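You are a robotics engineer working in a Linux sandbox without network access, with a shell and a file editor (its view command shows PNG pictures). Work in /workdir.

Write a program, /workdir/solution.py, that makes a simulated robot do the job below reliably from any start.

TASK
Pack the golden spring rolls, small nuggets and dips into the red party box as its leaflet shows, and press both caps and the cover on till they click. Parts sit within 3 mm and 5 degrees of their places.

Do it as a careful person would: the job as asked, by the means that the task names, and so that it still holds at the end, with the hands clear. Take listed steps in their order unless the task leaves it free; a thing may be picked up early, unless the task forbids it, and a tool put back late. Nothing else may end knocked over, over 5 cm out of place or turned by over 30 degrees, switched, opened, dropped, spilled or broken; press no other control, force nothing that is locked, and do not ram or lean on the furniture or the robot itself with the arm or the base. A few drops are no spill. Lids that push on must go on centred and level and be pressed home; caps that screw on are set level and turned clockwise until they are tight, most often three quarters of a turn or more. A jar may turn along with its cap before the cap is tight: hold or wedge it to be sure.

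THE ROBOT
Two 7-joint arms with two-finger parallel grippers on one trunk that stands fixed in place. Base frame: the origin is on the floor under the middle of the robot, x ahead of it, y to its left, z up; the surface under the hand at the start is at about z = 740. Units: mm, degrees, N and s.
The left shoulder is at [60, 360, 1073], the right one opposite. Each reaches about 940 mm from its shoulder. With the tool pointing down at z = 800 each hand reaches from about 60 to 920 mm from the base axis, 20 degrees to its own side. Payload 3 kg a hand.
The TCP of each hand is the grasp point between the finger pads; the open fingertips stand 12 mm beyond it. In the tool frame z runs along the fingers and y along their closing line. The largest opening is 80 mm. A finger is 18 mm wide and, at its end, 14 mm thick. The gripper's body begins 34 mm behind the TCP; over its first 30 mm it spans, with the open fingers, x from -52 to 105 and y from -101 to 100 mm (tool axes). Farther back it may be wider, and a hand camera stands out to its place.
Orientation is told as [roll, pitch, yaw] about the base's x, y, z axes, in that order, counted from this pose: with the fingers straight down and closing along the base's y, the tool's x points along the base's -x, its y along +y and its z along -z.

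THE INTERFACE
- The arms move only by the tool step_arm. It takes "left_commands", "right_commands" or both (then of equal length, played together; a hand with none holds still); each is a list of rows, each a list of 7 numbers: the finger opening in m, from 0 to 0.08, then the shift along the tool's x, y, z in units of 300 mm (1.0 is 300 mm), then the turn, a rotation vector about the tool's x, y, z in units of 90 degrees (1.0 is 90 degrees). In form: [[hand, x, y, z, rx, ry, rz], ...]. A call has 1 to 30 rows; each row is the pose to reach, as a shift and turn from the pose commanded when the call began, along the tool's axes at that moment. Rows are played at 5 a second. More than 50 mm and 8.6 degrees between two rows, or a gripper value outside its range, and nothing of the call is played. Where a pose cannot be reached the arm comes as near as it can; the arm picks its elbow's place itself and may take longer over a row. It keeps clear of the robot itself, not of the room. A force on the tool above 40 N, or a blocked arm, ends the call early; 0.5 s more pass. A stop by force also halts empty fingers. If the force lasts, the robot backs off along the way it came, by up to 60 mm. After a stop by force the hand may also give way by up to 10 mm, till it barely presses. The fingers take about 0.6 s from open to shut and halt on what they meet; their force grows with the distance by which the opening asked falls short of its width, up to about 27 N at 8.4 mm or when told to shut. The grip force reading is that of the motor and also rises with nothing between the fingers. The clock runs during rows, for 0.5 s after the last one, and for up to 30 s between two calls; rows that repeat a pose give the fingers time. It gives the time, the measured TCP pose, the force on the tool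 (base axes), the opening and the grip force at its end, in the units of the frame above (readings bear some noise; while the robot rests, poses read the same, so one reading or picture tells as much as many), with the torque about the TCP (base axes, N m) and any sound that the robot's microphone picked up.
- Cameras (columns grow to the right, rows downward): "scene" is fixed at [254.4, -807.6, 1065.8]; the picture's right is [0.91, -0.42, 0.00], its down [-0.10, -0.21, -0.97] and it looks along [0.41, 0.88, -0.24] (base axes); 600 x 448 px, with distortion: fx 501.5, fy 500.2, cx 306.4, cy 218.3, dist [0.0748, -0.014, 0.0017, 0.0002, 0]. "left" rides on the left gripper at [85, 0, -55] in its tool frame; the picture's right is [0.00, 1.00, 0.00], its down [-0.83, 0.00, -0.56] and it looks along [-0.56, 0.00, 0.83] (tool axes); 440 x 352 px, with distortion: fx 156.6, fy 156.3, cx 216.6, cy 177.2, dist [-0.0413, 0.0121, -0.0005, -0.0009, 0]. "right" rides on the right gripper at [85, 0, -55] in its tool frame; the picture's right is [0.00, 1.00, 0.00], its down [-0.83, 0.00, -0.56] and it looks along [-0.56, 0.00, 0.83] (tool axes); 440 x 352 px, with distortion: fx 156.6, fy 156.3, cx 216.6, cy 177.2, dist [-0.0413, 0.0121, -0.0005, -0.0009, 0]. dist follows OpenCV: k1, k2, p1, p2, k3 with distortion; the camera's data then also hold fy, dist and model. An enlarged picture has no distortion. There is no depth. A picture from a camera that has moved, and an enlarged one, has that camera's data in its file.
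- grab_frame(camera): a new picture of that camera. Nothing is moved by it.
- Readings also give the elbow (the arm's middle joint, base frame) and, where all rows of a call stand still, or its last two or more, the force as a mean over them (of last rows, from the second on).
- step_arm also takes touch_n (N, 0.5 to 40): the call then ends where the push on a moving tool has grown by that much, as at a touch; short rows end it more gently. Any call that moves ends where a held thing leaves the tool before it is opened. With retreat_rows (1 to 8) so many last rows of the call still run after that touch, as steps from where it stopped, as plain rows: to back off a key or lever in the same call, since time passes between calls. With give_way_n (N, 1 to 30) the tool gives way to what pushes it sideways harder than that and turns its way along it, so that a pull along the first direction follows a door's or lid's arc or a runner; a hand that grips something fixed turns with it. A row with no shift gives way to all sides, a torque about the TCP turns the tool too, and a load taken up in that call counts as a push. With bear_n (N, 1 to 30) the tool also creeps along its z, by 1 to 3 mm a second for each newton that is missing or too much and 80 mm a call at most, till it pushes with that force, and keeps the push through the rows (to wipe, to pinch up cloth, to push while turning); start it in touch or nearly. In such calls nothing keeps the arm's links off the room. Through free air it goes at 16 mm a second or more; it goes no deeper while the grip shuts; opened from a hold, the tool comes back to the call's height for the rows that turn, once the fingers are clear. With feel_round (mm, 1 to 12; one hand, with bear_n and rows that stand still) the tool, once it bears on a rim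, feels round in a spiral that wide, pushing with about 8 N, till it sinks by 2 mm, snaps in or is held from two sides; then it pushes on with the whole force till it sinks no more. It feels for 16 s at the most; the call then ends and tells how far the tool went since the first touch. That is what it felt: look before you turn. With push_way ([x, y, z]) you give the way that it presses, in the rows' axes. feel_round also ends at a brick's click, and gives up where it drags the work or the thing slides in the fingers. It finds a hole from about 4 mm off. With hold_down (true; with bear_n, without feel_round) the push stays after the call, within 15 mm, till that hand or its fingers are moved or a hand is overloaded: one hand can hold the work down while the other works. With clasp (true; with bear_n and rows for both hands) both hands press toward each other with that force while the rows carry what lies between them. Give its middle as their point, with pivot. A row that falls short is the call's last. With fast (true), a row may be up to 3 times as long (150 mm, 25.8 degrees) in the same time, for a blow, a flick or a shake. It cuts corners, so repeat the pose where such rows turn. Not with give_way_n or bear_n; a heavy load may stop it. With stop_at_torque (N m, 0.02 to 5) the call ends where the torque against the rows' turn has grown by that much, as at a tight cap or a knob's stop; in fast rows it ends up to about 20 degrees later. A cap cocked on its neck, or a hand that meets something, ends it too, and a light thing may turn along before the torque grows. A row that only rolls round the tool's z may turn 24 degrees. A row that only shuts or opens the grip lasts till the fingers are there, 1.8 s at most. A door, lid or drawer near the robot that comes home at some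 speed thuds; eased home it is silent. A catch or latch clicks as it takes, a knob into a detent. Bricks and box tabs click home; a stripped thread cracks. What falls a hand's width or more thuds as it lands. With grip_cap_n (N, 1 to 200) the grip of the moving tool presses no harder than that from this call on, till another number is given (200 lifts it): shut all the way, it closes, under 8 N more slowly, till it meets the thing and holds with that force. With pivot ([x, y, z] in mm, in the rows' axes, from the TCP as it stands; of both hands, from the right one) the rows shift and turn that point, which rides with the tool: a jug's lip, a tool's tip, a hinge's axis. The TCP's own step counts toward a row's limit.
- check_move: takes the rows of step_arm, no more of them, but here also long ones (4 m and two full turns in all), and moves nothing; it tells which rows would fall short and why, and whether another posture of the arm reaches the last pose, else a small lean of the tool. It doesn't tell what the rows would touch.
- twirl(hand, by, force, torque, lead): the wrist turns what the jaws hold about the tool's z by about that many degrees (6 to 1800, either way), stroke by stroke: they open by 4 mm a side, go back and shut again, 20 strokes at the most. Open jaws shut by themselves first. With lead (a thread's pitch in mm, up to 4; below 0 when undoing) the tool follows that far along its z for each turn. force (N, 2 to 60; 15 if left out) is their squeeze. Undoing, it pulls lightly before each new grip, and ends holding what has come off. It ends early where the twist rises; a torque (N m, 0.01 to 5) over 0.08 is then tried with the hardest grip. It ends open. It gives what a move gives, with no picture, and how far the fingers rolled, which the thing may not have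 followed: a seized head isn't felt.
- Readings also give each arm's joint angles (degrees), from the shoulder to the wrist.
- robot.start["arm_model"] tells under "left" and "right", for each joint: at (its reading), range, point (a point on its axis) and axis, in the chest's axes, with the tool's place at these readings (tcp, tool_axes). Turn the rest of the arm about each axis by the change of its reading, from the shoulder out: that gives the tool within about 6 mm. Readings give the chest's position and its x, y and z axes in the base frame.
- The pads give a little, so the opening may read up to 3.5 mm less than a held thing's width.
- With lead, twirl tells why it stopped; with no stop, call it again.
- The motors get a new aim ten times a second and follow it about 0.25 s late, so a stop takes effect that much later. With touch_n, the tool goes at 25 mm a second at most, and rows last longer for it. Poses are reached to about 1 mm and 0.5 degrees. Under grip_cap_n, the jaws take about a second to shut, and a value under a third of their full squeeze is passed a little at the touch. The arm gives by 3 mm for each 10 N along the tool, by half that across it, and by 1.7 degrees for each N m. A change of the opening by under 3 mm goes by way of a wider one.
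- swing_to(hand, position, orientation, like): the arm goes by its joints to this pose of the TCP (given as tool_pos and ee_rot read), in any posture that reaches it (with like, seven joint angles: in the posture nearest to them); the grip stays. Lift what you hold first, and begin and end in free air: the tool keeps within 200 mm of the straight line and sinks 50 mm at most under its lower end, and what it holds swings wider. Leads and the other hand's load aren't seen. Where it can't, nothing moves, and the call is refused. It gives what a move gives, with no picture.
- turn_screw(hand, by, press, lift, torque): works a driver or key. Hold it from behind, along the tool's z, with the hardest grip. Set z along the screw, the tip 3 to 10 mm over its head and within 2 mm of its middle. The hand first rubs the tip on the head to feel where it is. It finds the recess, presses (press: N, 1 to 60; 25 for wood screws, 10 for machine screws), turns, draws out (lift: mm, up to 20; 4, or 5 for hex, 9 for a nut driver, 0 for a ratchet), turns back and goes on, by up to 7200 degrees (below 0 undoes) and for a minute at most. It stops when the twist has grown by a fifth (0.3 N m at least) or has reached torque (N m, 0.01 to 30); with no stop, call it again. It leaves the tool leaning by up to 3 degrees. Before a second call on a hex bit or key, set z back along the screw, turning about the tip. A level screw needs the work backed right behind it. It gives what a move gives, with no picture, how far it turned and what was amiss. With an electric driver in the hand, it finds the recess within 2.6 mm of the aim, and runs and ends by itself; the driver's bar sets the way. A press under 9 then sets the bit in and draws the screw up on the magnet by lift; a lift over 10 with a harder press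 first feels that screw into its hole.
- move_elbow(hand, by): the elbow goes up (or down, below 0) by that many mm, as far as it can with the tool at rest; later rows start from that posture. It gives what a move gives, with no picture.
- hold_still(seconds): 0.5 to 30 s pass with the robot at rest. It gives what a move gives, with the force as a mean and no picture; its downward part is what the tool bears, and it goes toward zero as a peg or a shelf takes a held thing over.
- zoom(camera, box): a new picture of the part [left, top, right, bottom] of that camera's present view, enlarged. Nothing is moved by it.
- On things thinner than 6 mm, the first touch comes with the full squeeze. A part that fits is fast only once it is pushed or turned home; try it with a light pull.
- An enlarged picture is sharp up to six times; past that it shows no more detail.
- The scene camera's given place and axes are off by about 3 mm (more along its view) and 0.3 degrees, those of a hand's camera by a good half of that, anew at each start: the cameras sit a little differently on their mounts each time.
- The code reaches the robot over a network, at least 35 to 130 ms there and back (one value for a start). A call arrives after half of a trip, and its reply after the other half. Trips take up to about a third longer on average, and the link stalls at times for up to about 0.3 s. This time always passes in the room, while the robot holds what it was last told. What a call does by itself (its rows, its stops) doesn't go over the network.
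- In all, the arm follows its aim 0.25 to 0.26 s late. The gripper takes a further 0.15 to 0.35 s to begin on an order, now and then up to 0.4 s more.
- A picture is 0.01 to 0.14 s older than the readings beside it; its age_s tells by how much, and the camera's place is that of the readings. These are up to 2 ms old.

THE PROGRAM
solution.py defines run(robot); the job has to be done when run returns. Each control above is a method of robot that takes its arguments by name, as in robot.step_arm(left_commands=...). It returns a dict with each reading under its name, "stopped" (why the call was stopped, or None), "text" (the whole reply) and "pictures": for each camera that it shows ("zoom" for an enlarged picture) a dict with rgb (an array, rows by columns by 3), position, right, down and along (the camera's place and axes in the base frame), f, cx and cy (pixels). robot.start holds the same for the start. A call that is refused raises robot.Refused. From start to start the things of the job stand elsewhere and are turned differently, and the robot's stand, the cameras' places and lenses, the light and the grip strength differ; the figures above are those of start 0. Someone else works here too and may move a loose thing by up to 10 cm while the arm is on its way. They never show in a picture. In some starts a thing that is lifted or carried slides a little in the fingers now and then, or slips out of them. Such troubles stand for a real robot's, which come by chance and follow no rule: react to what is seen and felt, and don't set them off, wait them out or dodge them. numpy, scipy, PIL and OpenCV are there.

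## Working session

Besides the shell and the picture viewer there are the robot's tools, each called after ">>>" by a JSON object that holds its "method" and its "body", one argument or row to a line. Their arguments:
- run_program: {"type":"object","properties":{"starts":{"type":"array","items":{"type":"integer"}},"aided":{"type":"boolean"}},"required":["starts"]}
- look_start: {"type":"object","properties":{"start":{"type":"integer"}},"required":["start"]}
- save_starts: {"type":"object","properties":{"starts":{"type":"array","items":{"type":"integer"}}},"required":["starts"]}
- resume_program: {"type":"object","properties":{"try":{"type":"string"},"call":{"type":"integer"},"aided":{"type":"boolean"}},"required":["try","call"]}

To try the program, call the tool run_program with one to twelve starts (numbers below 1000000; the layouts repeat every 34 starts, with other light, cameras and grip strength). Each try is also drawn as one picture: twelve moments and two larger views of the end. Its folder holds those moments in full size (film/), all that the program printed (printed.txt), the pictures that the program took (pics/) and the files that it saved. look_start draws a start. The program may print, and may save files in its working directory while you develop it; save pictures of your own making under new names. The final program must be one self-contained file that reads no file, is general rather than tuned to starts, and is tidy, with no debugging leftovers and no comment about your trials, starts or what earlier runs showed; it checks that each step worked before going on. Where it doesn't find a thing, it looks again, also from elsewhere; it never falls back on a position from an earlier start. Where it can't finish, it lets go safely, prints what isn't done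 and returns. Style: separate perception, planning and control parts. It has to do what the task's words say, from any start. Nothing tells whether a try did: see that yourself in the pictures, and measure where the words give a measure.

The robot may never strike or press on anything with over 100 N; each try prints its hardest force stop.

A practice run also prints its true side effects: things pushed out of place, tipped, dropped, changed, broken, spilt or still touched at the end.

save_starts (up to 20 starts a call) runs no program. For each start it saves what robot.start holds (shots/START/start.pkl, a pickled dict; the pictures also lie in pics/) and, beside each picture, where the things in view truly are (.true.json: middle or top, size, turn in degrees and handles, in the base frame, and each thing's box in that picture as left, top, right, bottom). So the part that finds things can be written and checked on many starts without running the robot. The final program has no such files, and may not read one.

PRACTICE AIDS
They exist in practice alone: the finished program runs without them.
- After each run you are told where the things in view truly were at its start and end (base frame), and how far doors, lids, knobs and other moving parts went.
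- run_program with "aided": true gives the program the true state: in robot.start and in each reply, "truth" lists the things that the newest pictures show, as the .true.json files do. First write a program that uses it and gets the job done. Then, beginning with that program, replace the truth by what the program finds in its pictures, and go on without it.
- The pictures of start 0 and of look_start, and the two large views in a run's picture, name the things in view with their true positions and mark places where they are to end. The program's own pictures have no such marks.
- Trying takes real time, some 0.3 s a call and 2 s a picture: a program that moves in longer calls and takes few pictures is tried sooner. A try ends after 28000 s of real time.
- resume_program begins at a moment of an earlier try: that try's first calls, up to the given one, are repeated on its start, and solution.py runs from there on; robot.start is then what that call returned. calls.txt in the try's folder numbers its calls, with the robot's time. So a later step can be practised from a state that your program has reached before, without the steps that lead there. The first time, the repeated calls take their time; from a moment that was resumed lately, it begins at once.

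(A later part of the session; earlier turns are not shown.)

```bash
cd /workdir && cat mk.sh && wc -l src/*.py && cat src/a_head.py src/b_view.py
```

```text
#!/bin/bash
# ./mk.sh          final build;   ./mk.sh dev [more]   with the development hooks
cd /workdir
if [ $# = 0 ]; then cat src/[a-h]_*.py | grep -v '# DEV$' > solution.py
else cat src/[a-h]_*.py > solution.py; for f in "$@"; do cat src/$f.py >> solution.py; done; fi
python3 -m py_compile solution.py
   78 src/a_head.py
  267 src/b_view.py
  186 src/c_parts.py
   35 src/col1.py
   55 src/dev.py
  129 src/e_plan.py
   73 src/exp1.py
   44 src/exp2.py
   92 src/f_hand.py
  136 src/g_scout.py
  183 src/h_pack.py
 1278 total
"""Packs the party box as its leaflet shows: dividers, rack, rolls, nuggets, dips, caps, cover.

Lengths are in mm, angles in degrees, forces in N. Poses are 4 x 4 matrices in the base frame.
"""
from collections import namedtuple

import cv2
import numpy as np
from scipy.ndimage import map_coordinates
from scipy.spatial.transform import Rotation

# =====================================================================================
# Geometry
# =====================================================================================

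TABLE = 740.0
TIP = 12.0  # the fingertips stand this far beyond the TCP


def pose(x=0.0, y=0.0, z=0.0, yaw=0.0):
    c, s = np.cos(np.radians(yaw)), np.sin(np.radians(yaw))
    return np.array([[c, -s, 0, x], [s, c, 0, y], [0, 0, 1, z], [0, 0, 0, 1.0]])


def twist(step):
    """Pose from a shift and a rotation vector."""
    out = np.eye(4)
    out[:3, :3] = cv2.Rodrigues(np.radians(np.asarray(step[3:6], float)))[0]
    out[:3, 3] = step[:3]
    return out


def untwist(T):
    return np.r_[T[:3, 3], Rotation.from_matrix(T[:3, :3]).as_rotvec(degrees=True)]


inv = np.linalg.inv
DOWN = np.diag([-1.0, 1.0, -1.0, 1.0])  # the tool's axes when the fingers point down


def tool_at(x, y, z, yaw=0.0, pitch=0.0, roll=0.0):
    """Tool pose with the fingers down; at yaw 0 the camera is on the robot's side."""
    return pose(x, y, z, yaw) @ twist([0, 0, 0, 0, pitch, 0]) @ twist([0, 0, 0, roll, 0, 0]) @ DOWN


def apply(T, points):
    return np.asarray(points, float) @ T[:3, :3].T + T[:3, 3]


def wrap(angle, period=360.0):
    return (angle + period / 2) % period - period / 2


def yaw_of(T):
    """Heading of a part, taken from its y axis; it holds for a tool pointing down, too."""
    return float(np.degrees(np.arctan2(-T[0, 1], T[1, 1])))


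def tilt_of(T):
    return float(np.degrees(np.arccos(np.clip(abs(T[2, 2]), 0, 1))))


def shifted(T, dx=0.0, dy=0.0, dz=0.0):
    return pose(dx, dy, dz) @ T


def at_height(T, z):
    return shifted(T, dz=z - T[2, 3])


def apart(a, b):
    """Level distance between two poses."""
    return float(np.hypot(*(a[:2, 3] - b[:2, 3])))


def unit(v):
    return v / (np.linalg.norm(v, axis=-1, keepdims=True) + 1e-12)



# =====================================================================================
# Perception: pictures, search and edge fitting
# =====================================================================================

MOUNT = np.array([[0, -0.8272, -0.5619, 85], [1, 0, 0, 0], [0, -0.5619, 0.8272, -55], [0, 0, 0, 1.0]])
BLACK_LEVEL = 14.0  # with this added, ratios of sRGB values do not depend on the exposure


def ramp(value, zero, one):
    return np.clip((value - zero) / (one - zero), 0, 1)


# Channels of the balanced colours r, g, b, in which the table's wood reads 1 : 0.77 : 0.55.
BRIGHTNESS = {
    "red": lambda r, g, b: r,
    "green": lambda r, g, b: g,
    "blue": lambda r, g, b: b,
    "warm": lambda r, g, b: 1.5 * (r - 1.2 * b),
    "leafy": lambda r, g, b: 2 * (g - r),
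    "ruddy": lambda r, g, b: r - 2 * g + b,
}
# Channels of u = log(r / g), v = log(g / b) and the log brightness, all counted from the wood's.
HUES = {
    "gilt": lambda u, v, light: 2 * (v - 2 * u) + light,
    "pale": lambda u, v, light: -2 * (u + v),
    "is black": lambda u, v, light: ramp(v, -0.06, -0.16) * ramp(light, 0.0, -0.3),
    "is red": lambda u, v, light: ramp(u - 0.5 * v, 0.1, 0.3),
    "is gold": lambda u, v, light: ramp(v - 2 * u + 0.3 * np.maximum(light, 0), 0.08, 0.22) * ramp(u, -0.25, -0.15),
    "is steel": lambda u, v, light: ramp(u + v, -0.06, -0.25),
    "is food": lambda u, v, light: ramp(u + v, 0.1, 0.24) * ramp(u - v, 0.15, 0.0) * ramp(v - 4 * u, 0.5, 0.3),
    "is mustard": lambda u, v, light: ramp(v, 0.3, 0.55) * ramp(u, 0.25, 0.12),
    "is chili": lambda u, v, light: ramp(u, 0.25, 0.5),
    "is green": lambda u, v, light: ramp(u, -0.33, -0.48),
}


def white_balance(rgb):
    """Gains that take a camera's colour cast out, from a picture in which wood prevails."""
    r, g, b = cv2.split(np.asarray(rgb, np.float32)[:len(rgb) * 2 // 3] + BLACK_LEVEL)
    wood = (r > 1.1 * g) & (g > 1.2 * b)
    return np.array([1.3 * np.median((g / r)[wood]), 1, np.median((g / b)[wood]) / 1.4], np.float32)


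class View:
    """A picture of a hand camera with the tool pose at which it was taken."""

    def __init__(self, picture, tool, mount, gap, balance):
        self.rgb = (np.asarray(picture["rgb"], np.float32) + BLACK_LEVEL) * balance
        self.f = np.array([picture["f"], picture.get("fy", picture["f"])])
        self.centre = np.array([picture["cx"], picture["cy"]]) - 0.5
        self.dist = picture.get("dist")
        self.tool, self.gap = tool, gap
        self.set_mount(mount)
        self.channels = {}

    def set_mount(self, mount):
        self.camera = self.tool @ mount
        self.eye = self.camera[:3, 3]

    def project(self, points, camera=None):
        camera = self.camera if camera is None else camera
        local = (np.asarray(points, float) - camera[:3, 3]) @ camera[:3, :3]
        depth = np.maximum(local[..., 2], 1e-3)
        x, y = np.clip(local[..., 0] / depth, -3, 3), np.clip(local[..., 1] / depth, -3, 3)
        if self.dist is not None:
            k1, k2, p1, p2, k3 = self.dist
            r2 = x * x + y * y
            gain = 1 + r2 * (k1 + r2 * (k2 + r2 * k3))
            x, y = (x * gain + 2 * p1 * x * y + p2 * (r2 + 2 * x * x),
                    y * gain + p1 * (r2 + 2 * y * y) + 2 * p2 * x * y)
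        return np.stack([x, y], -1) * self.f + self.centre

    def scale(self, points):
        """Pixels per mm at these points."""
        return self.f[0] / np.maximum((points - self.eye) @ self.camera[:3, 2], 20)

    def channel(self, name):
        if name not in self.channels:
            r, g, b = cv2.split(cv2.GaussianBlur(self.rgb, (0, 0), 0.6))
            if name in BRIGHTNESS:
                self.channels[name] = BRIGHTNESS[name](r, g, b)
            else:
                u, v = np.log(r / g / 1.3), np.log(g / b / 1.4)
                wood = (abs(u) < 0.06) & (abs(v) < 0.1)
                level = np.median(g[wood]) if wood.mean() > 0.05 else 170.0
                self.channels[name] = (100 * HUES[name](u, v, np.log(g / level))).astype(np.float32)
        return self.channels[name]

    def sample(self, name, uv):
        return map_coordinates(self.channel(name), [uv[..., 1], uv[..., 0]], order=1, mode="nearest")

    def sees(self, points):
        """Which points lie in the picture and are not hidden by the hand's own body or fingers."""
        uv = self.project(points)
        height, width = self.rgb.shape[:2]
        inside = (uv > 2).all(-1) & (uv[..., 0] < width - 3) & (uv[..., 1] < height - 3)
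        to_tool = inv(self.tool)
        eye = apply(to_tool, self.eye)
        ray = apply(to_tool, points) - eye
        inside &= ray[..., 2] > -0.27 * ray[..., 0]
        for face in (12.0, 0.0, -12.0):
            share = (face - eye[0]) / np.minimum(ray[..., 0], -1e-6)
            side = abs(eye[1] + share * ray[..., 1]) - self.gap / 2
            z = eye[2] + share * ray[..., 2]
            thick = np.interp(z, [-22, -5, 0], [28, 18, 16.5])
            hollow = np.interp(z, [-22, -7, -6], [8, 5, -1.5])
            inside &= ~((share < 1) & (z < TIP + 1.5) & (side > hollow) & (side < thick))
        return inside


Sighting = namedtuple("Sighting", "score pose")


def colour_map(views, colour, ground):
    """How much of a colour lies at each ground point, each taken from the nearest view that shows it."""
    value, nearest = np.zeros(ground.shape[:2], np.float32), np.full(ground.shape[:2], np.inf)
    for view in views:
        distance = np.where(view.sees(ground), np.linalg.norm(ground - view.eye, axis=-1), np.inf)
        better = distance < nearest
        value[better], nearest[better] = view.sample(colour, view.project(ground[better])) / 100, distance[better]
    return value


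def search(views, part, height, middle, span, count=1):
    """Likely poses of a part standing at a height within a window, by its colour and shape; the best first."""
    grain, radius = part.grain, part.size[0] / 2 + 14
    steps = [np.arange(m - s - radius, m + s + radius, grain) for m, s in zip(middle, span)]
    ground = np.stack([*np.meshgrid(*steps), np.full((len(steps[1]), len(steps[0])), height + part.face)], -1)
    colour = colour_map(views, part.colour, ground)
    side = np.arange(-int(radius / grain), int(radius / grain) + 1) * grain
    x, y = np.meshgrid(side, side)
    best, turn = np.zeros(colour.shape), np.zeros(colour.shape)
    for yaw in np.arange(-90, 90, np.degrees(1.5 * grain / radius)) if part.period else [0.0]:
        c, s = np.cos(np.radians(yaw)), np.sin(np.radians(yaw))
        on, off = (test(abs(c * x + s * y), abs(c * y - s * x)) for test in (part.on, part.off))
        score = cv2.filter2D(colour, -1, (on / on.sum() - off / off.sum()).astype(np.float32))
        turn[score > best] = yaw
        best = np.maximum(best, score)
    best[(abs(ground[..., :2] - middle) > span).any(-1)] = 0
    found = []
    while len(found) < count and best.max() > part.likeness:
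        k = np.unravel_index(best.argmax(), best.shape)
        found.append(Sighting(best[k], pose(*ground[k][:2], height, turn[k])))
        local = abs(apply(inv(found[-1].pose), ground))
        best[(local[..., 0] < part.size[0] * 0.7) & (local[..., 1] < max(part.size[1] * 0.8, 14))] = 0
    return found


# Points on a part's edge, the edge's direction there, and the side on which a channel is higher.
# With `signed` false it may be higher on either side.
Edge = namedtuple("Edge", "points along high channel signed", defaults=[True])
Fit = namedtuple("Fit", "pose support spread")


def edge_in(view, edge, T):
    """The points of an edge that show: in the part, in pixels, and with their normals in the picture."""
    world = apply(T, edge.points)
    keep = view.sees(world)
    world = world[keep]
    uv = view.project(world)
    along = unit(view.project(world + 0.3 * edge.along[keep] @ T[:3, :3].T) - uv)
    normal = np.stack([along[:, 1], -along[:, 0]], 1)
    across = ((view.project(world + 0.3 * edge.high[keep] @ T[:3, :3].T) - uv) * normal).sum(1)
    return edge.points[keep], uv, normal * np.where(across < 0, -1, 1)[:, None]


def find_edge(view, edge, T, reach):
    """Searches across a projected edge; gives the points that show, their pixels, normals and strength."""
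    points, uv, normal = edge_in(view, edge, T)
    scale = view.scale(apply(T, points))
    span = np.maximum(reach * scale, 1.5)
    steps = np.arange(-span.max(initial=2) - 2, span.max(initial=2) + 2.01, 0.5)
    profile = view.sample(edge.channel, uv[:, None] + steps[None, :, None] * normal[:, None])
    slope, steps = profile[:, 2:] - profile[:, :-2], steps[1:-1]
    slope = slope if edge.signed else abs(slope)
    nearness = np.where(abs(steps) <= span[:, None], 1 - 0.4 * (steps / span[:, None]) ** 2, 0)
    best = (slope * nearness).argmax(1)
    strength = slope[np.arange(len(best)), best]
    weight = np.clip(slope - 0.6 * strength[:, None], 0, None) * (abs(steps - steps[best][:, None]) < 2.1)
    offset = (weight * steps).sum(1) / (weight.sum(1) + 1e-9)
    return points, uv + offset[:, None] * normal, normal / scale[:, None], strength


def find_edges(view, edges, T, reach):
    """Clear edge points of a part in one view, and the number of points that were looked for."""
    found = [find_edge(view, edge, T, reach) for edge in edges]
    clear = [f[3] > max(3.0, 0.25 * np.percentile(f[3], 75)) if len(f[3]) else np.zeros(0, bool) for f in found]
    points, pixels, normals = (np.concatenate([f[k][c] for f, c in zip(found, clear)]) for k in range(3))
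    return points, pixels, normals, sum(len(c) for c in clear)


def scan(view, edges, start, span, step=1.5):
    """Tries a grid of poses about a start, within a span for each freedom; gives the one that suits the edges best."""
    lever = max(np.linalg.norm(edge.points[:, :2], axis=1).max() for edge in edges)
    steps = [step] * 3 + [np.degrees(step / lever)] * 3
    axes = [np.linspace(-s, s, 2 * int(np.ceil(s / d)) + 1) for s, d in zip(span, steps)]
    shifts, turns = (np.stack(np.meshgrid(*a), -1).reshape(-1, 3) for a in (axes[:3], axes[3:]))
    score = np.zeros((len(turns), len(shifts)))
    blur = max(0.4 * step * view.scale(start[:3, 3]), 0.5)
    slopes = {name: np.stack(np.gradient(cv2.GaussianBlur(view.channel(name), (0, 0), blur))[::-1], -1) * blur
              for name in {edge.channel for edge in edges}}
    limit = np.array(view.rgb.shape[1::-1]) - 1
    for edge in edges:
        points, _, normal = edge_in(view, edge, start)
        for k, turn in enumerate(turns):
            moved = apply(twist([0, 0, 0, *turn]), points) + shifts[:, None]
            uv = np.clip(np.rint(view.project(apply(start, moved))), 0, limit).astype(int)
            slope = slopes[edge.channel][uv[..., 1], uv[..., 0]]
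            match = (slope * normal).sum(-1) / (np.linalg.norm(slope, axis=-1) + 10)
            score[k] += (match if edge.signed else abs(match)).sum(1)
    k, j = np.unravel_index(score.argmax(), score.shape)
    return np.r_[shifts[j], turns[k]]


def solve(residuals, x, sigma, scale):
    """Robust Gauss-Newton with a prior of the given widths about zero; gives x and its uncertainty."""
    x, free = x.copy(), np.flatnonzero(sigma)
    prior = (0.6 / sigma[free]) ** 2
    for _ in range(5):
        r = residuals(x)
        J = np.stack([(residuals(x + 0.02 * np.eye(len(x))[k]) - r) / 0.02 for k in free], 1)
        weighted = J / (1 + (r / scale) ** 2)[:, None]
        H = weighted.T @ J + np.diag(prior)
        x[free] -= np.linalg.solve(H, weighted.T @ r + prior * x[free])
    spread = np.zeros(len(x))
    spread[free] = 0.6 * np.sqrt(np.diag(inv(H)))
    return x, spread


def fit_edges(views, edges_of, start, sigma, span=None, tolerance=0.8):
    """Moves a model, within the freedoms that sigma leaves, onto the edges in the pictures."""
    x, sigma = np.zeros(6), np.array(sigma, float)
    if span is not None:
        x = scan(views[0], edges_of(apply(inv(start), views[0].eye)), start, span)
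    for reach in (2.5, 2.0, 1.5):
        T = start @ twist(x)
        found = [find_edges(view, edges_of(apply(inv(T), view.eye)), T, reach * tolerance / 0.8) for view in views]

        def residuals(x):
            T = start @ twist(x)
            return np.concatenate([((view.project(apply(T, points)) - pixels) * normals).sum(1)
                                   for view, (points, pixels, normals, _) in zip(views, found)])

        x, spread = solve(residuals, x, sigma, 0.4 * reach * tolerance)
    support = (abs(residuals(x)) < tolerance).sum() / max(sum(f[3] for f in found), 20)
    return Fit(start @ twist(x), support, spread)


def calibrate(views, box):
    """Finds how a camera sits on its hand, from views of the box taken at different headings."""
    x = np.zeros(12)
    sigma = np.array([20, 20, 0.1, 0, 0, 10, 2, 2, 4, 0.25, 0.25, 0.25])
    for reach in (9, 5, 2.5, 1.5):
        for view in views:
            view.set_mount(MOUNT @ twist(x[6:]))
        found = [find_edges(view, box_edges(None), box @ twist(x), reach) for view in views]

        def residuals(x):
            T, mount = box @ twist(x), MOUNT @ twist(x[6:])
            return np.concatenate([((view.project(apply(T, points), view.tool @ mount) - pixels) * normals).sum(1)
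                                   for view, (points, pixels, normals, _) in zip(views, found)])

        x, spread = solve(residuals, x, sigma, max(0.25 * reach, 0.4))
    support = (abs(residuals(x)) < 0.8).sum() / max(sum(f[3] for f in found), 20)
    return MOUNT @ twist(x[6:]), Fit(box @ twist(x), support, spread[:6])
```

```bash
cd /workdir && cat src/c_parts.py src/e_plan.py
```

```text
# =====================================================================================
# Perception: the parts
# =====================================================================================
# A part's frame lies in the middle of its underside; the fingers close along its y axis.


def line_edge(start, end, high, channel, pitch=3.0, signed=True):
    start, end = np.array(start, float), np.array(end, float)
    count = max(2, round(np.linalg.norm(end - start) / pitch))
    each = np.ones((count, 1))
    return Edge(np.linspace(start, end, count), each * unit(end - start), each * high, channel, signed)


def arc_edge(radius, z, channel, towards=(1, 0), half=180.0):
    """An arc about the z axis, `half` degrees to both sides of a direction, with the channel higher inside."""
    angle = np.arctan2(towards[1], towards[0]) + np.radians(np.arange(-half + 2.5, half, 5))
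    out = np.stack([np.cos(angle), np.sin(angle), 0 * angle], 1)
    return Edge(radius * out + (0, 0, z), np.cross((0, 0, 1), out), -out, channel)


def silhouette(outline, profile, eye):
    """Where a body ends as seen from the eye, from its widest outline and its (inset, height) profile."""
    inset, height = np.array(profile, float).T
    options = outline.points[:, None] + inset[:, None] * outline.high[:, None] + height[:, None] * (0, 0, 1)
    rays = options - eye
    widest = ((rays * outline.high[:, None]).sum(-1) / np.minimum(rays[..., 2], -1)).argmax(1)
    return outline._replace(points=options[np.arange(len(options)), widest])


def rounded(depth, height, power=2.0):
    """Profile of a side that is rounded over its whole height."""
    level = np.sin(np.radians(np.linspace(-90, 90, 19)))
    return np.stack([depth * (1 - (1 - abs(level) ** power) ** (1 / power)), height * (1 + level) / 2], 1)


def sides(half_x, half_y, z, channel, corner, pitch=3.0, inward=True):
    """The two long and the two short sides of a rectangle, without its corners."""
    x, y, sign = half_x - corner, half_y - corner, -1 if inward else 1
    return ([line_edge((-x, s * half_y, z), (x, s * half_y, z), (0, sign * s, 0), channel, pitch) for s in (-1, 1)]
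            + [line_edge((s * half_x, -y, z), (s * half_x, y, z), (sign * s, 0, 0), channel, pitch) for s in (-1, 1)])


def box_edges(eye):
    """The rim's inner edge, from the black inside to the red rim."""
    return sides(150, 85, 52, "red", 10, inward=False)


def divider_edges(eye, channel="gilt"):
    faces = [line_edge((-79, s * 1.75, 44), (79, s * 1.75, 44), (0, -s, 0), "green" if s * eye[1] > 6 else channel)
             for s in (-1, 1)]
    corners = [(0, 3), (0, 41), (0.4, 42.5), (1.5, 43.6), (3, 44)]
    ends = [line_edge((s * 84.5, -0.9, 0), (s * 84.5, 0.9, 0), (-s, 0, 0), channel, 0.3) for s in (-1, 1)]
    return faces + [silhouette(end, corners, eye) for end in ends]


def rack_edges(eye, channel="pale", signed=True):
    """The rods, and the tops of the toothed plates that they join."""
    edges = []
    for s in (-1, 1):
        for x in (-70, 0, 70):
            for first, last in ((-52, -31), (-21, 21), (31, 52)):
                rod = line_edge((x + 2 * s, first, ROD), (x + 2 * s, last, ROD), (-s, 0, 0), channel, 2.0, signed)
                edges.append(silhouette(rod, rounded(2, 4) - (0, 2), eye))
            edges.append(line_edge((x - 1, s * 54.5, ROD), (x + 1, s * 54.5, ROD), (0, -s, 0), channel, 0.5, signed))
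        for y, inward in ((27.5, -s), (24.5, s)):
            top = line_edge((-76, s * y, 0), (76, s * y, 0), (0, inward, 0), channel, 2.0, signed)
            top.points[:, 2] = np.interp(abs(wrap(top.points[:, 0], 38)), [2, 10], [18, 8])
            edges.append(top)
    return edges


ROD = 6.0


# The six cuts of nugget and the four folds of roll: tenths of a mm from the middle to the outline, every
# 15 degrees. The rolls' outlines are shortened 3.5 times.
NUGGET_CUTS = (
    "239 249 248 229 231 201 175 189 215 222 234 237 246 231 197 191 205 197 191 171 195 216 215 245",
    "243 243 251 236 223 200 170 188 172 210 254 244 252 246 247 247 208 184 191 195 191 188 218 262",
    "263 245 251 254 242 200 181 157 182 216 222 215 248 241 224 197 190 202 199 207 228 241 226 209",
    "260 246 247 243 205 179 176 190 216 225 255 241 240 220 210 203 195 186 185 176 212 227 230 238",
    "237 245 252 243 253 191 187 202 229 257 248 229 226 256 197 180 165 187 205 208 201 205 256 252",
    "266 263 242 196 162 176 181 216 215 215 214 254 236 243 242 238 221 204 179 175 179 216 212 218",
)
ROLL_FOLDS = (
    "147 152 165 192 179 158 144 157 171 190 163 151 146 148 160 194 170 153 143 145 171 193 162 149",
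    "137 142 157 183 165 140 138 139 177 181 158 144 137 139 154 186 159 144 133 148 161 185 154 140",
    "141 147 164 190 178 156 150 152 168 187 164 147 141 145 162 191 181 152 151 147 168 190 162 145",
    "135 140 156 186 159 153 144 144 170 184 155 139 135 141 157 182 163 143 136 147 167 184 158 141",
)


def food_edges(radii, turn, stretch, height):
    """Edge model of a fried piece with this outline, as it lies or turned by half a turn."""
    angle = np.arange(0, 360, 15)
    corners = np.array(radii.split(), float) / 10 * np.exp(1j * np.radians(angle + turn))
    dense = np.interp(np.arange(0, 360, 3), angle, corners, period=360)
    points = np.stack([stretch * dense.real, dense.imag, 0 * dense.real], 1)
    along = unit(np.roll(points, -3, 0) - np.roll(points, 3, 0))
    outline = Edge(points, along, np.cross((0, 0, 1), along) * (stretch ** -0.5, 1, 1), "warm")
    return lambda eye: [silhouette(outline, rounded(12, height, 2.4), eye)]


def food_shapes(outlines, stretch, height):
    return tuple(food_edges(radii, turn, stretch, height) for radii in outlines for turn in (0, 180))


def cup_edges(eye):
    """The outer edge of the white rim."""
    return [arc_edge(25.2, 32, "blue")]


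def cap_edges(eye):
    """The top's edge: against the background, and against the cap's own skirt where that shows."""
    skirt = np.degrees(np.arccos(min(28.2 / max(np.hypot(*eye[:2]), 1), 1)))
    return [arc_edge(28.2, 10, "leafy", -eye, 180 - skirt), arc_edge(28.2, 10, "green", eye, 0.8 * skirt)]


def cover_edges(eye):
    """Both edges of the top of the red frame."""
    return sides(157, 92, 12, "ruddy", 14) + sides(148, 83, 12, "ruddy", 10, inward=False)


def frame(half_x, half_y, outer, inner):
    """Stamp test for the band that lies between two distances from a rectangle's outline."""
    return lambda x, y: (np.maximum(x - half_x, y - half_y) <= outer) & (np.maximum(x - half_x, y - half_y) > inner)


def oval(half_x, half_y, outer, inner):
    def inside(x, y, margin):
        return np.hypot(x / (half_x + margin), y / (half_y + margin)) <= 1
    return lambda x, y: inside(x, y, outer) & ~(inside(x, y, inner) & (inner > 0))


def rack_wires(x, y, half):
    return ((abs(y - 26) <= half) & (x < 78)) | ((np.minimum(x, abs(x - 70)) <= half) & (y < 54))


# size: length, width, height. shapes: the edge models that a part of this kind may have. proof: the share of a
# model's edges that must be found. rest: how far over the table such a part is laid out.
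# For the search: the colour, the height at which it shows, stamps of where it must and must not show,
# the map's grain, the turn after which the part looks alike (0 if round) and the least score of a find.
Part = namedtuple("Part", "name size shapes proof rest colour face on off grain period likeness")

BOX = Part("box", (340, 176, 52), (box_edges,), 0.6, 0,
           "is black", 52, frame(150, 85, 0, -9), frame(150, 85, 9, 0), 3.0, 180, 0.35)
DIVIDER = Part("divider", (169, 3.5, 44), (divider_edges,), 0.7, 6,
               "is gold", 44, frame(84, 1.7, 0, -9), frame(84, 1.7, 8, 2.5), 1.5, 180, 0.35)
RACK = Part("rack", (170, 109, 18), (rack_edges,), 0.4, 0,
            "is steel", 9, lambda x, y: rack_wires(x, y, 2), lambda x, y: rack_wires(x, y, 12) & ~rack_wires(x, y, 6),
            1.5, 180, 0.25)
ROLL = Part("roll", (100, 29, 23), food_shapes(ROLL_FOLDS, 3.5, 23), 0.7, 4,
            "is food", 13, frame(49, 13, 0, -20), frame(49, 13, 9, 3), 2.0, 180, 0.5)
NUGGET = Part("nugget", (50, 39, 21), food_shapes(NUGGET_CUTS, 1, 21), 0.62, 4,
              "is food", 12, oval(24, 19, 0, 0), oval(24, 19, 9, 3), 1.5, 180, 0.55)
MUSTARD = Part("mustard dip", (50, 50, 32), (cup_edges,), 0.7, 0,
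               "is mustard", 27, oval(21, 21, 0, 0), oval(21, 21, 11, 3), 1.5, 0, 0.4)
CHILI = MUSTARD._replace(name="chili dip", colour="is chili")
CAP = Part("cap", (56, 56, 10), (cap_edges,), 0.7, 0,
           "is green", 8, oval(27, 27, 0, 0), oval(27, 27, 10, 4), 1.5, 0, 0.55)
COVER = Part("cover", (350, 184, 34), (cover_edges,), 0.6, 0,
             "is red", 11, frame(157, 92, 0, -9),
             lambda x, y: frame(157, 92, 12, 4)(x, y) | frame(157, 92, -13, -21)(x, y), 3.0, 180, 0.35)


def measure(views, part, guess, sigma=(10, 10, 0, 0, 0, 10), span=(4, 4, 0, 0, 0, 3), shapes=None, tolerance=0.8):
    """Fits a part near a guessed pose; gives the fit and the shape that suits best."""
    if span is not None:
        span = np.array(span) * (1, 1, 1, 1, 1, (part.period > 0) * max(250 / part.size[0], 1))
    sigma = np.array(sigma) * (1, 1, 1, 1, 1, part.period > 0)
    fits = [(fit_edges(views, shape, guess, sigma, span, tolerance), shape) for shape in shapes or part.shapes]
    return max(fits, key=lambda pair: pair[0].support)


def ring_end(view, box):
    """Positive if the cup rings lie toward the box's x, negative if they lie the other way."""
    def contrast(x):
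        total = 0.0
        for y in (-42.5, 42.5):
            ring = [view.sample("green", view.project(apply(box @ pose(x, y), arc_edge(radius, 10, "").points)))
                    for radius in (15, 21, 23, 25, 27, 29)]
            total += np.median(ring[0] / np.min(ring[1:], 0))
        return total
    return contrast(118) - contrast(-118)


# =====================================================================================
# Planning
# =====================================================================================

SHOULDER = {"left": np.array([60, 360, 1073.0]), "right": np.array([60, -360, 1073.0])}
PARKED = {"left": tool_at(430, 450, 1000), "right": tool_at(430, -450, 1000)}
CLEAR = 850.0  # at this height of the TCP, whatever is held passes over the box
WORKTOP = (np.array([660.0, 100.0]), np.array([270.0, 520.0]))  # middle and half size of the area that is searched

# height: of the TCP over the part's underside. opening: on the way in. force: the squeeze. width: the gap when held.
# drop: how far over its seat the part is let go, where the fingers have no room beside it. let_go: the opening then.
Grip = namedtuple("Grip", "height opening force width drop let_go")
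GRIPS = {
    DIVIDER: Grip(41, 14, 20, 3.5, 0, 14),
    RACK: Grip(18, 66, 15, 55.9, 0, 59.5),
    ROLL: Grip(20, 34, 8, 27.7, 15.5, 31.5),
    NUGGET: Grip(19.5, 50, 8, 37.6, 37, 46),
    MUSTARD: Grip(36, 62, 8, 49.7, 7, 53.2),
    CHILI: Grip(36, 62, 8, 49.7, 7, 53.2),
    CAP: Grip(15, 68, 10, 56, 0, 59.4),
    COVER: Grip(29, 30, 25, 13, 0, 30),
}

# The leaflet's steps, in the box's frame: x runs toward the end with the cup rings, z counts from the table.
# A round part's turn only sets the way that the fingers come in. aside: how far along y from its place a part
# is let go, to slide home by itself.
Place = namedtuple("Place", "part pose aside", defaults=[0.0])
LEAFLET = (
    [Place(DIVIDER, pose(x, 0, 4, 90)) for x in (82, -32)]
    + [Place(RACK, pose(-91.9, 0, 4, 90))]
    + [Place(ROLL, pose(-91.9, y, 11.5), aside) for y, aside in ((57, -2.2), (19, 0), (-57, 2.2), (-19, 0))]
    + [Place(NUGGET, pose(x, y, 4, 90)) for y in (56.7, 0, -56.7) for x in (-2.6, 52.6)]
    + [Place(MUSTARD, pose(116.9, 42.5, 4, 147)), Place(CHILI, pose(116.9, -42.5, 4, 213))]
    + [Place(CAP, pose(116.9, 42.5, 28, 147)), Place(CAP, pose(116.9, -42.5, 28, 213))]
    + [Place(COVER, pose(0, 0, 42))]
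)


def bearing(side, point):
    """Heading from a shoulder to a point."""
    return float(np.degrees(np.arctan2(point[1] - SHOULDER[side][1], point[0] - SHOULDER[side][0])))


def winding(side, tool):
    """How far the last joint is turned at a tool pose; it can go from -119 to 209."""
    return wrap(yaw_of(tool) - bearing(side, tool[:3, 3]) - 45) + 45


def slack(side, tool):
    """How far the arm is from full stretch at a tool pose; below 0 where it cannot take the pose."""
    if not -112 < winding(side, tool) < 202:
        return -999.0
    axis = tool[:3, 2]
    flange = tool[:3, 3] - 207 * axis - SHOULDER[side]
    along = flange @ axis
    return 712 - float(np.hypot(along, np.linalg.norm(flange - along * axis) - 88))


def route(side, start, goal):
    """Waypoints of a straight way, on which the hand turns the way round that its last joint allows."""
    def state(tool):
        lean = untwist(inv(pose(*tool[:3, 3], yaw_of(tool))) @ tool @ DOWN)[3:]
        return np.r_[tool[:3, 3], bearing(side, tool[:3, 3]) + winding(side, tool), lean]

    a, b = state(start), state(goal)
    count = int(max(np.linalg.norm((b - a)[:3]) / 39, np.linalg.norm((b - a)[3:]) / 7.5)) + 1
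    return [pose(*s[:4]) @ twist([0, 0, 0, *s[4:]]) @ DOWN for s in np.linspace(a, b, count + 1)[1:]]


def sight(point, heading, distance, slant, pitch):
    """Tool pose that puts the camera at a distance from a point, `slant` degrees behind its vertical."""
    eye = apply(pose(*point, heading), distance * np.array([-np.sin(np.radians(slant)), 0, np.cos(np.radians(slant))]))
    tool = tool_at(0, 0, 0, heading, pitch)
    return shifted(tool, *(eye - apply(tool, MOUNT[:3, 3])))


def plan_look(point, distance, favourite, heading=0.0):
    """The hand and the tool pose for as steep a view of a point as can be had."""
    for slant, pitch in ((0, 20), (8, 10), (18, 0), (28, 0), (38, -10), (48, -15)):
        tool = sight(point, heading, distance / np.cos(np.radians(slant)), slant, pitch)
        for side in sorted(SHOULDER, key=lambda side: side != favourite):
            if slack(side, tool) > 12 and tool[0, 3] < 800:
                return side, tool
    return None


def plan_calibration(side, box):
    """Tool poses from which the box shows at different headings, distances and slants."""
    tools = [tool_at(*apply(box, (x, y, z)), heading, pitch) for x, y, z, heading, pitch in
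             ((0, 0, 260, 0, 15), (0, 10, 130, 0, 15), (0, -20, 150, 0, -15), (20, 0, 190, -70, 15),
              (20, 0, 190, 90, 15), (200 if side == "right" else -200, 0, 260, 0, 0))]
    return [tool for tool in tools if slack(side, tool) > 5]


def overhang(tool):
    """How far the hand's body stands out toward the back of the table, where the leaflet leans."""
    corners = apply(tool, [(-52, -45, -34), (-52, 45, -34), (0, -101, -34), (0, 101, -34), (105, 0, -34)])
    return (corners[:, 0] - 0.58 * (corners[:, 2] - TABLE)).max()


Transfer = namedtuple("Transfer", "side source grasp goal")


def plan_transfer(part, source, goal, leans=(0,), loose=False):
    """The hand and the grasp, in the part's frame, that take a part from one pose to another most easily.

    A round part may be grasped from any side; if `loose`, it may also end turned any way.
    """
    height = GRIPS[part].height
    for lean in leans:
        options = []
        for side in SHOULDER:
            turns = [(0, flip) for flip in (0, 180)]
            if not part.period:
                turns = [(yaw - flip - yaw_of(source), flip) for yaw in range(-180, 180, 15) for flip in (0, 180)]
            for turn, flip in turns:
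                start, grasp = source @ pose(yaw=turn), tool_at(0, 0, height + lean / 15, flip, lean)
                end = pose(*goal[:3, 3], yaw_of(start)) if loose else goal
                tools = [start @ grasp, end @ grasp]
                room = min(slack(side, shifted(tool, dz=dz)) for tool in tools for dz in (0, 60))
                turning = abs(winding(side, tools[0]) - winding(side, tools[1])) + abs(winding(side, tools[0]))
                merit = min(room, 40) - 0.05 * turning - 2 * max(overhang(tools[0]) - 800, 0)
                if room > 2:
                    options.append((merit, Transfer(side, start, grasp, end)))
        if options:
            return max(options, key=lambda option: option[0])[1]
    return None
```

```bash
cd /workdir && cat src/f_hand.py src/g_scout.py
```

```text
# =====================================================================================
# Control: one arm
# =====================================================================================


class Hand:
    """One arm with its gripper and camera."""

    def __init__(self, robot, side):
        self.robot, self.side = robot, side
        self.read(robot.start)
        self.aim = self.pose  # the commanded pose, from which a call's rows count
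        self.opening = min(self.gap, 80.0)
        self.clicks = 0
        self.mount = MOUNT
        self.lens = robot.grab_frame(camera=side)["pictures"][side]
        self.balance = white_balance(self.lens["rgb"])

    def read(self, reply):
        self.pose = np.eye(4)
        self.pose[:3, :3] = Rotation.from_euler("xyz", reply[self.side + "_ee_rot"], degrees=True).as_matrix()
        self.pose = shifted(self.pose @ DOWN, *reply[self.side + "_tool_pos"])
        self.gap = reply[self.side + "_finger_gap"]
        self.force = np.array(reply[self.side + "_force"])

    def row(self, goal):
        step = untwist(inv(self.aim) @ goal)
        return [self.opening / 1000, *(step[:3] / 300).tolist(), *(step[3:] / 90).tolist()]

    def play(self, path, **options):
        """Plays up to 30 poses; tells whether the arm went through to the last one."""
        reply = self.robot.step_arm(**{self.side + "_commands": [self.row(p) for p in path]}, **options)
        self.read(reply)
        self.clicks += "click" in reply["text"]
        through = not reply["stopped"] and "out of reach" not in reply["text"]
        self.aim = path[-1] if through and "bear_n" not in options else self.pose
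        return through

    def move(self, *goals, step=40.0, opening=None, rest=1, **options):
        """Goes through the goals in straight lines, at most `step` mm a row."""
        if opening is not None:
            self.opening = float(np.clip(opening, 0, 80))
        path, here = [], self.aim
        for goal in goals:
            change = untwist(inv(here) @ goal)
            count = int(max(np.linalg.norm(change[:3]) / step, np.linalg.norm(change[3:]) / 8.0)) + 1
            path += [here @ twist(change * k / count) for k in range(1, count + 1)]
            here = goal
        path += [here] * rest
        while path:
            turns = [np.linalg.norm(untwist(inv(self.aim) @ p)[3:]) for p in path[:30]]
            size = next((k for k, turn in enumerate(turns) if turn > 165), len(turns))
            if not self.play(path[:size], **options):
                return False
            path = path[size:]
        return True

    def travel(self, goal, **options):
        """Goes to a pose by way of a height at which nothing stands."""
        start, end = (at_height(tool, max(tool[2, 3], CLEAR)) for tool in (self.aim, goal))
        return self.move(start, *route(self.side, start, end), goal, rest=2, **options)

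    def settle(self, goal, within=0.45):
        """Takes out what is left of the arm's error at a goal in free air."""
        for _ in range(4):
            error = untwist(inv(self.pose) @ goal)
            if np.linalg.norm(error[:2]) < within and abs(error[2]) < 2 * within and np.linalg.norm(error[3:]) < 0.4:
                break
            self.aim = goal @ twist(-0.8 * error)
            self.move(goal)

    def fingers(self, opening, **options):
        self.move(opening=opening, rest=4, **options)

    def look(self, at=None, zoom=1.0):
        """A picture, enlarged about a point if one is given."""
        if at is None:
            picture = self.robot.grab_frame(camera=self.side)["pictures"][self.side]
        else:
            whole = View(self.lens, self.pose, self.mount, self.gap, self.balance)
            size = np.array(whole.rgb.shape[1::-1])
            middle = np.clip(whole.project(at), size / zoom / 2, size - size / zoom / 2)
            box = np.round(np.r_[middle - size / zoom / 2, middle + size / zoom / 2]).astype(int).tolist()
            picture = self.robot.zoom(camera=self.side, box=box)["pictures"]["zoom"]
        return View(picture, self.pose, self.mount, self.gap, self.balance)

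    def look_over(self, point, radius):
        """A picture that takes in a circle about a point."""
        zoom = np.linalg.norm(apply(self.pose, self.mount[:3, 3]) - point) / radius * 1.12
        return self.look(point, min(zoom, 5.0)) if zoom > 1.15 else self.look()


# =====================================================================================
# Control: looking for things
# =====================================================================================

Piece = namedtuple("Piece", "part pose shape view")
LEVELS = np.array([0.0, 4.0, 6.0]) + TABLE  # the table; the tray and the box's floor; the dividers' stand


class Unfinished(Exception):
    """A step that could not be done."""


class Scout:
    """Moves the hands' cameras to find and measure things, and keeps track of the box."""

    def __init__(self, robot):
        self.hands = {side: Hand(robot, side) for side in SHOULDER}
        self.hand = self.hands["right"]
        self.overview, self.sightings, self.surveys = [], {}, 0
        self.box = None
        self.packed = []

    def use(self, side):
        """Gives the table to one hand and parks the other."""
        for other in self.hands.values():
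            if other.side != side and apart(other.pose, PARKED[other.side]) > 20:
                other.travel(PARKED[other.side])
        self.hand = self.hands[side]
        return self.hand

    def face(self, point, distance, heading=0.0):
        """Brings a camera over a point; tells whether one could be brought there."""
        plan = plan_look(point, distance, self.hand.side, heading)
        return plan is not None and self.use(plan[0]).travel(plan[1], opening=80)

    def survey(self):
        """Takes pictures of the whole worktop, each time from other places."""
        DEV['tag'] = 'survey'  # DEV
        dx, dy = ((0, 0), (35, -60), (-35, 60))[self.surveys % 3]
        stations = [(530, -250), (780, -250), (780, 100), (530, 100), (530, 440), (780, 440)]
        self.overview, self.sightings = [], {}
        self.surveys += 1
        for x, y in stations:
            point = np.array([x + dx, y + dy, TABLE + 10])
            self.hand = self.hands["right" if y < 0 else "left"]
            if self.face(point, 290):
                self.overview.append(self.hand.look_over(point, 200))

    def find_box(self):
        for _ in range(3):
            for sighting in search(self.overview, BOX, TABLE, *WORKTOP, 2):
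                self.face(sighting.pose[:3, 3], 300)
                DEV['tag'] = 'box'  # DEV
                view = self.hand.look()
                fit, _ = measure([view], BOX, sighting.pose, span=(12, 12, 0, 0, 0, 4), tolerance=2.0)
                log('box', sighting.score, p4(fit.pose), fit.support)  # DEV
                if fit.support > 0.6:
                    self.box = fit.pose @ pose(yaw=180 * (ring_end(view, fit.pose) < 0))
                    return
            self.survey()
        raise Unfinished("the box was not found")

    def calibrate(self, side):
        """Finds how a hand's camera is mounted, from pictures of the box."""
        for _ in range(3):
            hand, views = self.use(side), []
            DEV['tag'] = 'cal'  # DEV
            for tool in plan_calibration(side, self.box):
                if hand.travel(tool, opening=80):
                    views.append(hand.look())
            mount, fit = calibrate(views, self.box)
            log('mount', side, len(views), untwist(inv(MOUNT) @ mount), p4(fit.pose), fit.support)  # DEV
            if fit.support > 0.7:
                hand.mount, self.box = mount, at_height(fit.pose, TABLE)
                return
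            self.survey()
            self.find_box()
        raise Unfinished("the %s camera could not be calibrated" % side)

    def see_box(self):
        """Measures the box from where the hand is; tells whether it showed well enough."""
        view = self.hand.look()
        for span in (None, (14, 14, 0, 0, 0, 5)):
            fit, _ = measure([view], BOX, self.box, (3, 3, 0, 0, 0, 1.5) if span is None else (20, 20, 0, 0, 0, 8), span)
            log('  box', view.name, p4(inv(self.box) @ fit.pose), '%.2f' % fit.support, fit.spread[[0, 1, 5]] * 10)  # DEV
            if fit.support > 0.55 and fit.spread[:2].max() < 0.3:
                self.box = fit.pose
                return True
        return False

    def follow_box(self):
        """Finds the box again from high above, with whatever the hand holds."""
        for heading in (0, 40, -40):
            self.hand.travel(sight(self.box[:3, 3], heading, 330, 8, 10))
            view = self.hand.look()
            for sighting in search([view], BOX, TABLE, self.box[:2, 3], np.array([130, 130])):
                turn = 180 * (abs(wrap(yaw_of(sighting.pose) - yaw_of(self.box))) > 90)
                fit, _ = measure([view], BOX, sighting.pose @ pose(yaw=turn), span=(8, 8, 0, 0, 0, 3))
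                log('  follow box', view.name, p4(fit.pose), fit.support)  # DEV
                if fit.support > 0.55:
                    self.box = fit.pose
                    return
        raise Unfinished("the box was lost from sight")

    def is_packed(self, part, where):
        return any(place.part is part and apart(self.box @ place.pose, where) < 12 for place in self.packed)

    def look_closely(self, part, guess, span=25.0):
        """The part that lies near a guessed pose, or None."""
        middle = guess[:3, 3] + (0, 0, part.face)
        if not self.face(middle, 150 + part.size[0] / 3):
            return None
        DEV['tag'] = 'close ' + part.name  # DEV
        view = self.hand.look_over(middle, part.size[0] / 2 + span)
        for sighting in search([view], part, guess[2, 3], guess[:2, 3], np.array([span, span]), 2):
            fit, shape = measure([view], part, sighting.pose)
            log('  close', part.name, view.name, '%.2f' % sighting.score, p4(fit.pose), '%.2f' % fit.support, part.shapes.index(shape), versus(part, fit.pose))  # DEV
            if fit.support > part.proof and not self.is_packed(part, fit.pose):
                return Piece(part, fit.pose, shape, view)
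        return None

    def find(self, part):
        """A part of this kind that is not packed yet."""
        for _ in range(3):
            if part not in self.sightings:
                self.sightings[part] = search(self.overview, part, TABLE + part.rest, *WORKTOP, 8)
                log('sightings', part.name, [(round(s.score, 2), *p4(s.pose)[[0, 1]].tolist()) for s in self.sightings[part]])  # DEV
            while self.sightings[part]:
                guess = self.sightings[part].pop(0).pose
                piece = None if self.is_packed(part, guess) else self.look_closely(part, guess)
                if piece:
                    return piece
            self.survey()
        raise Unfinished("no %s was found" % part.name)
```

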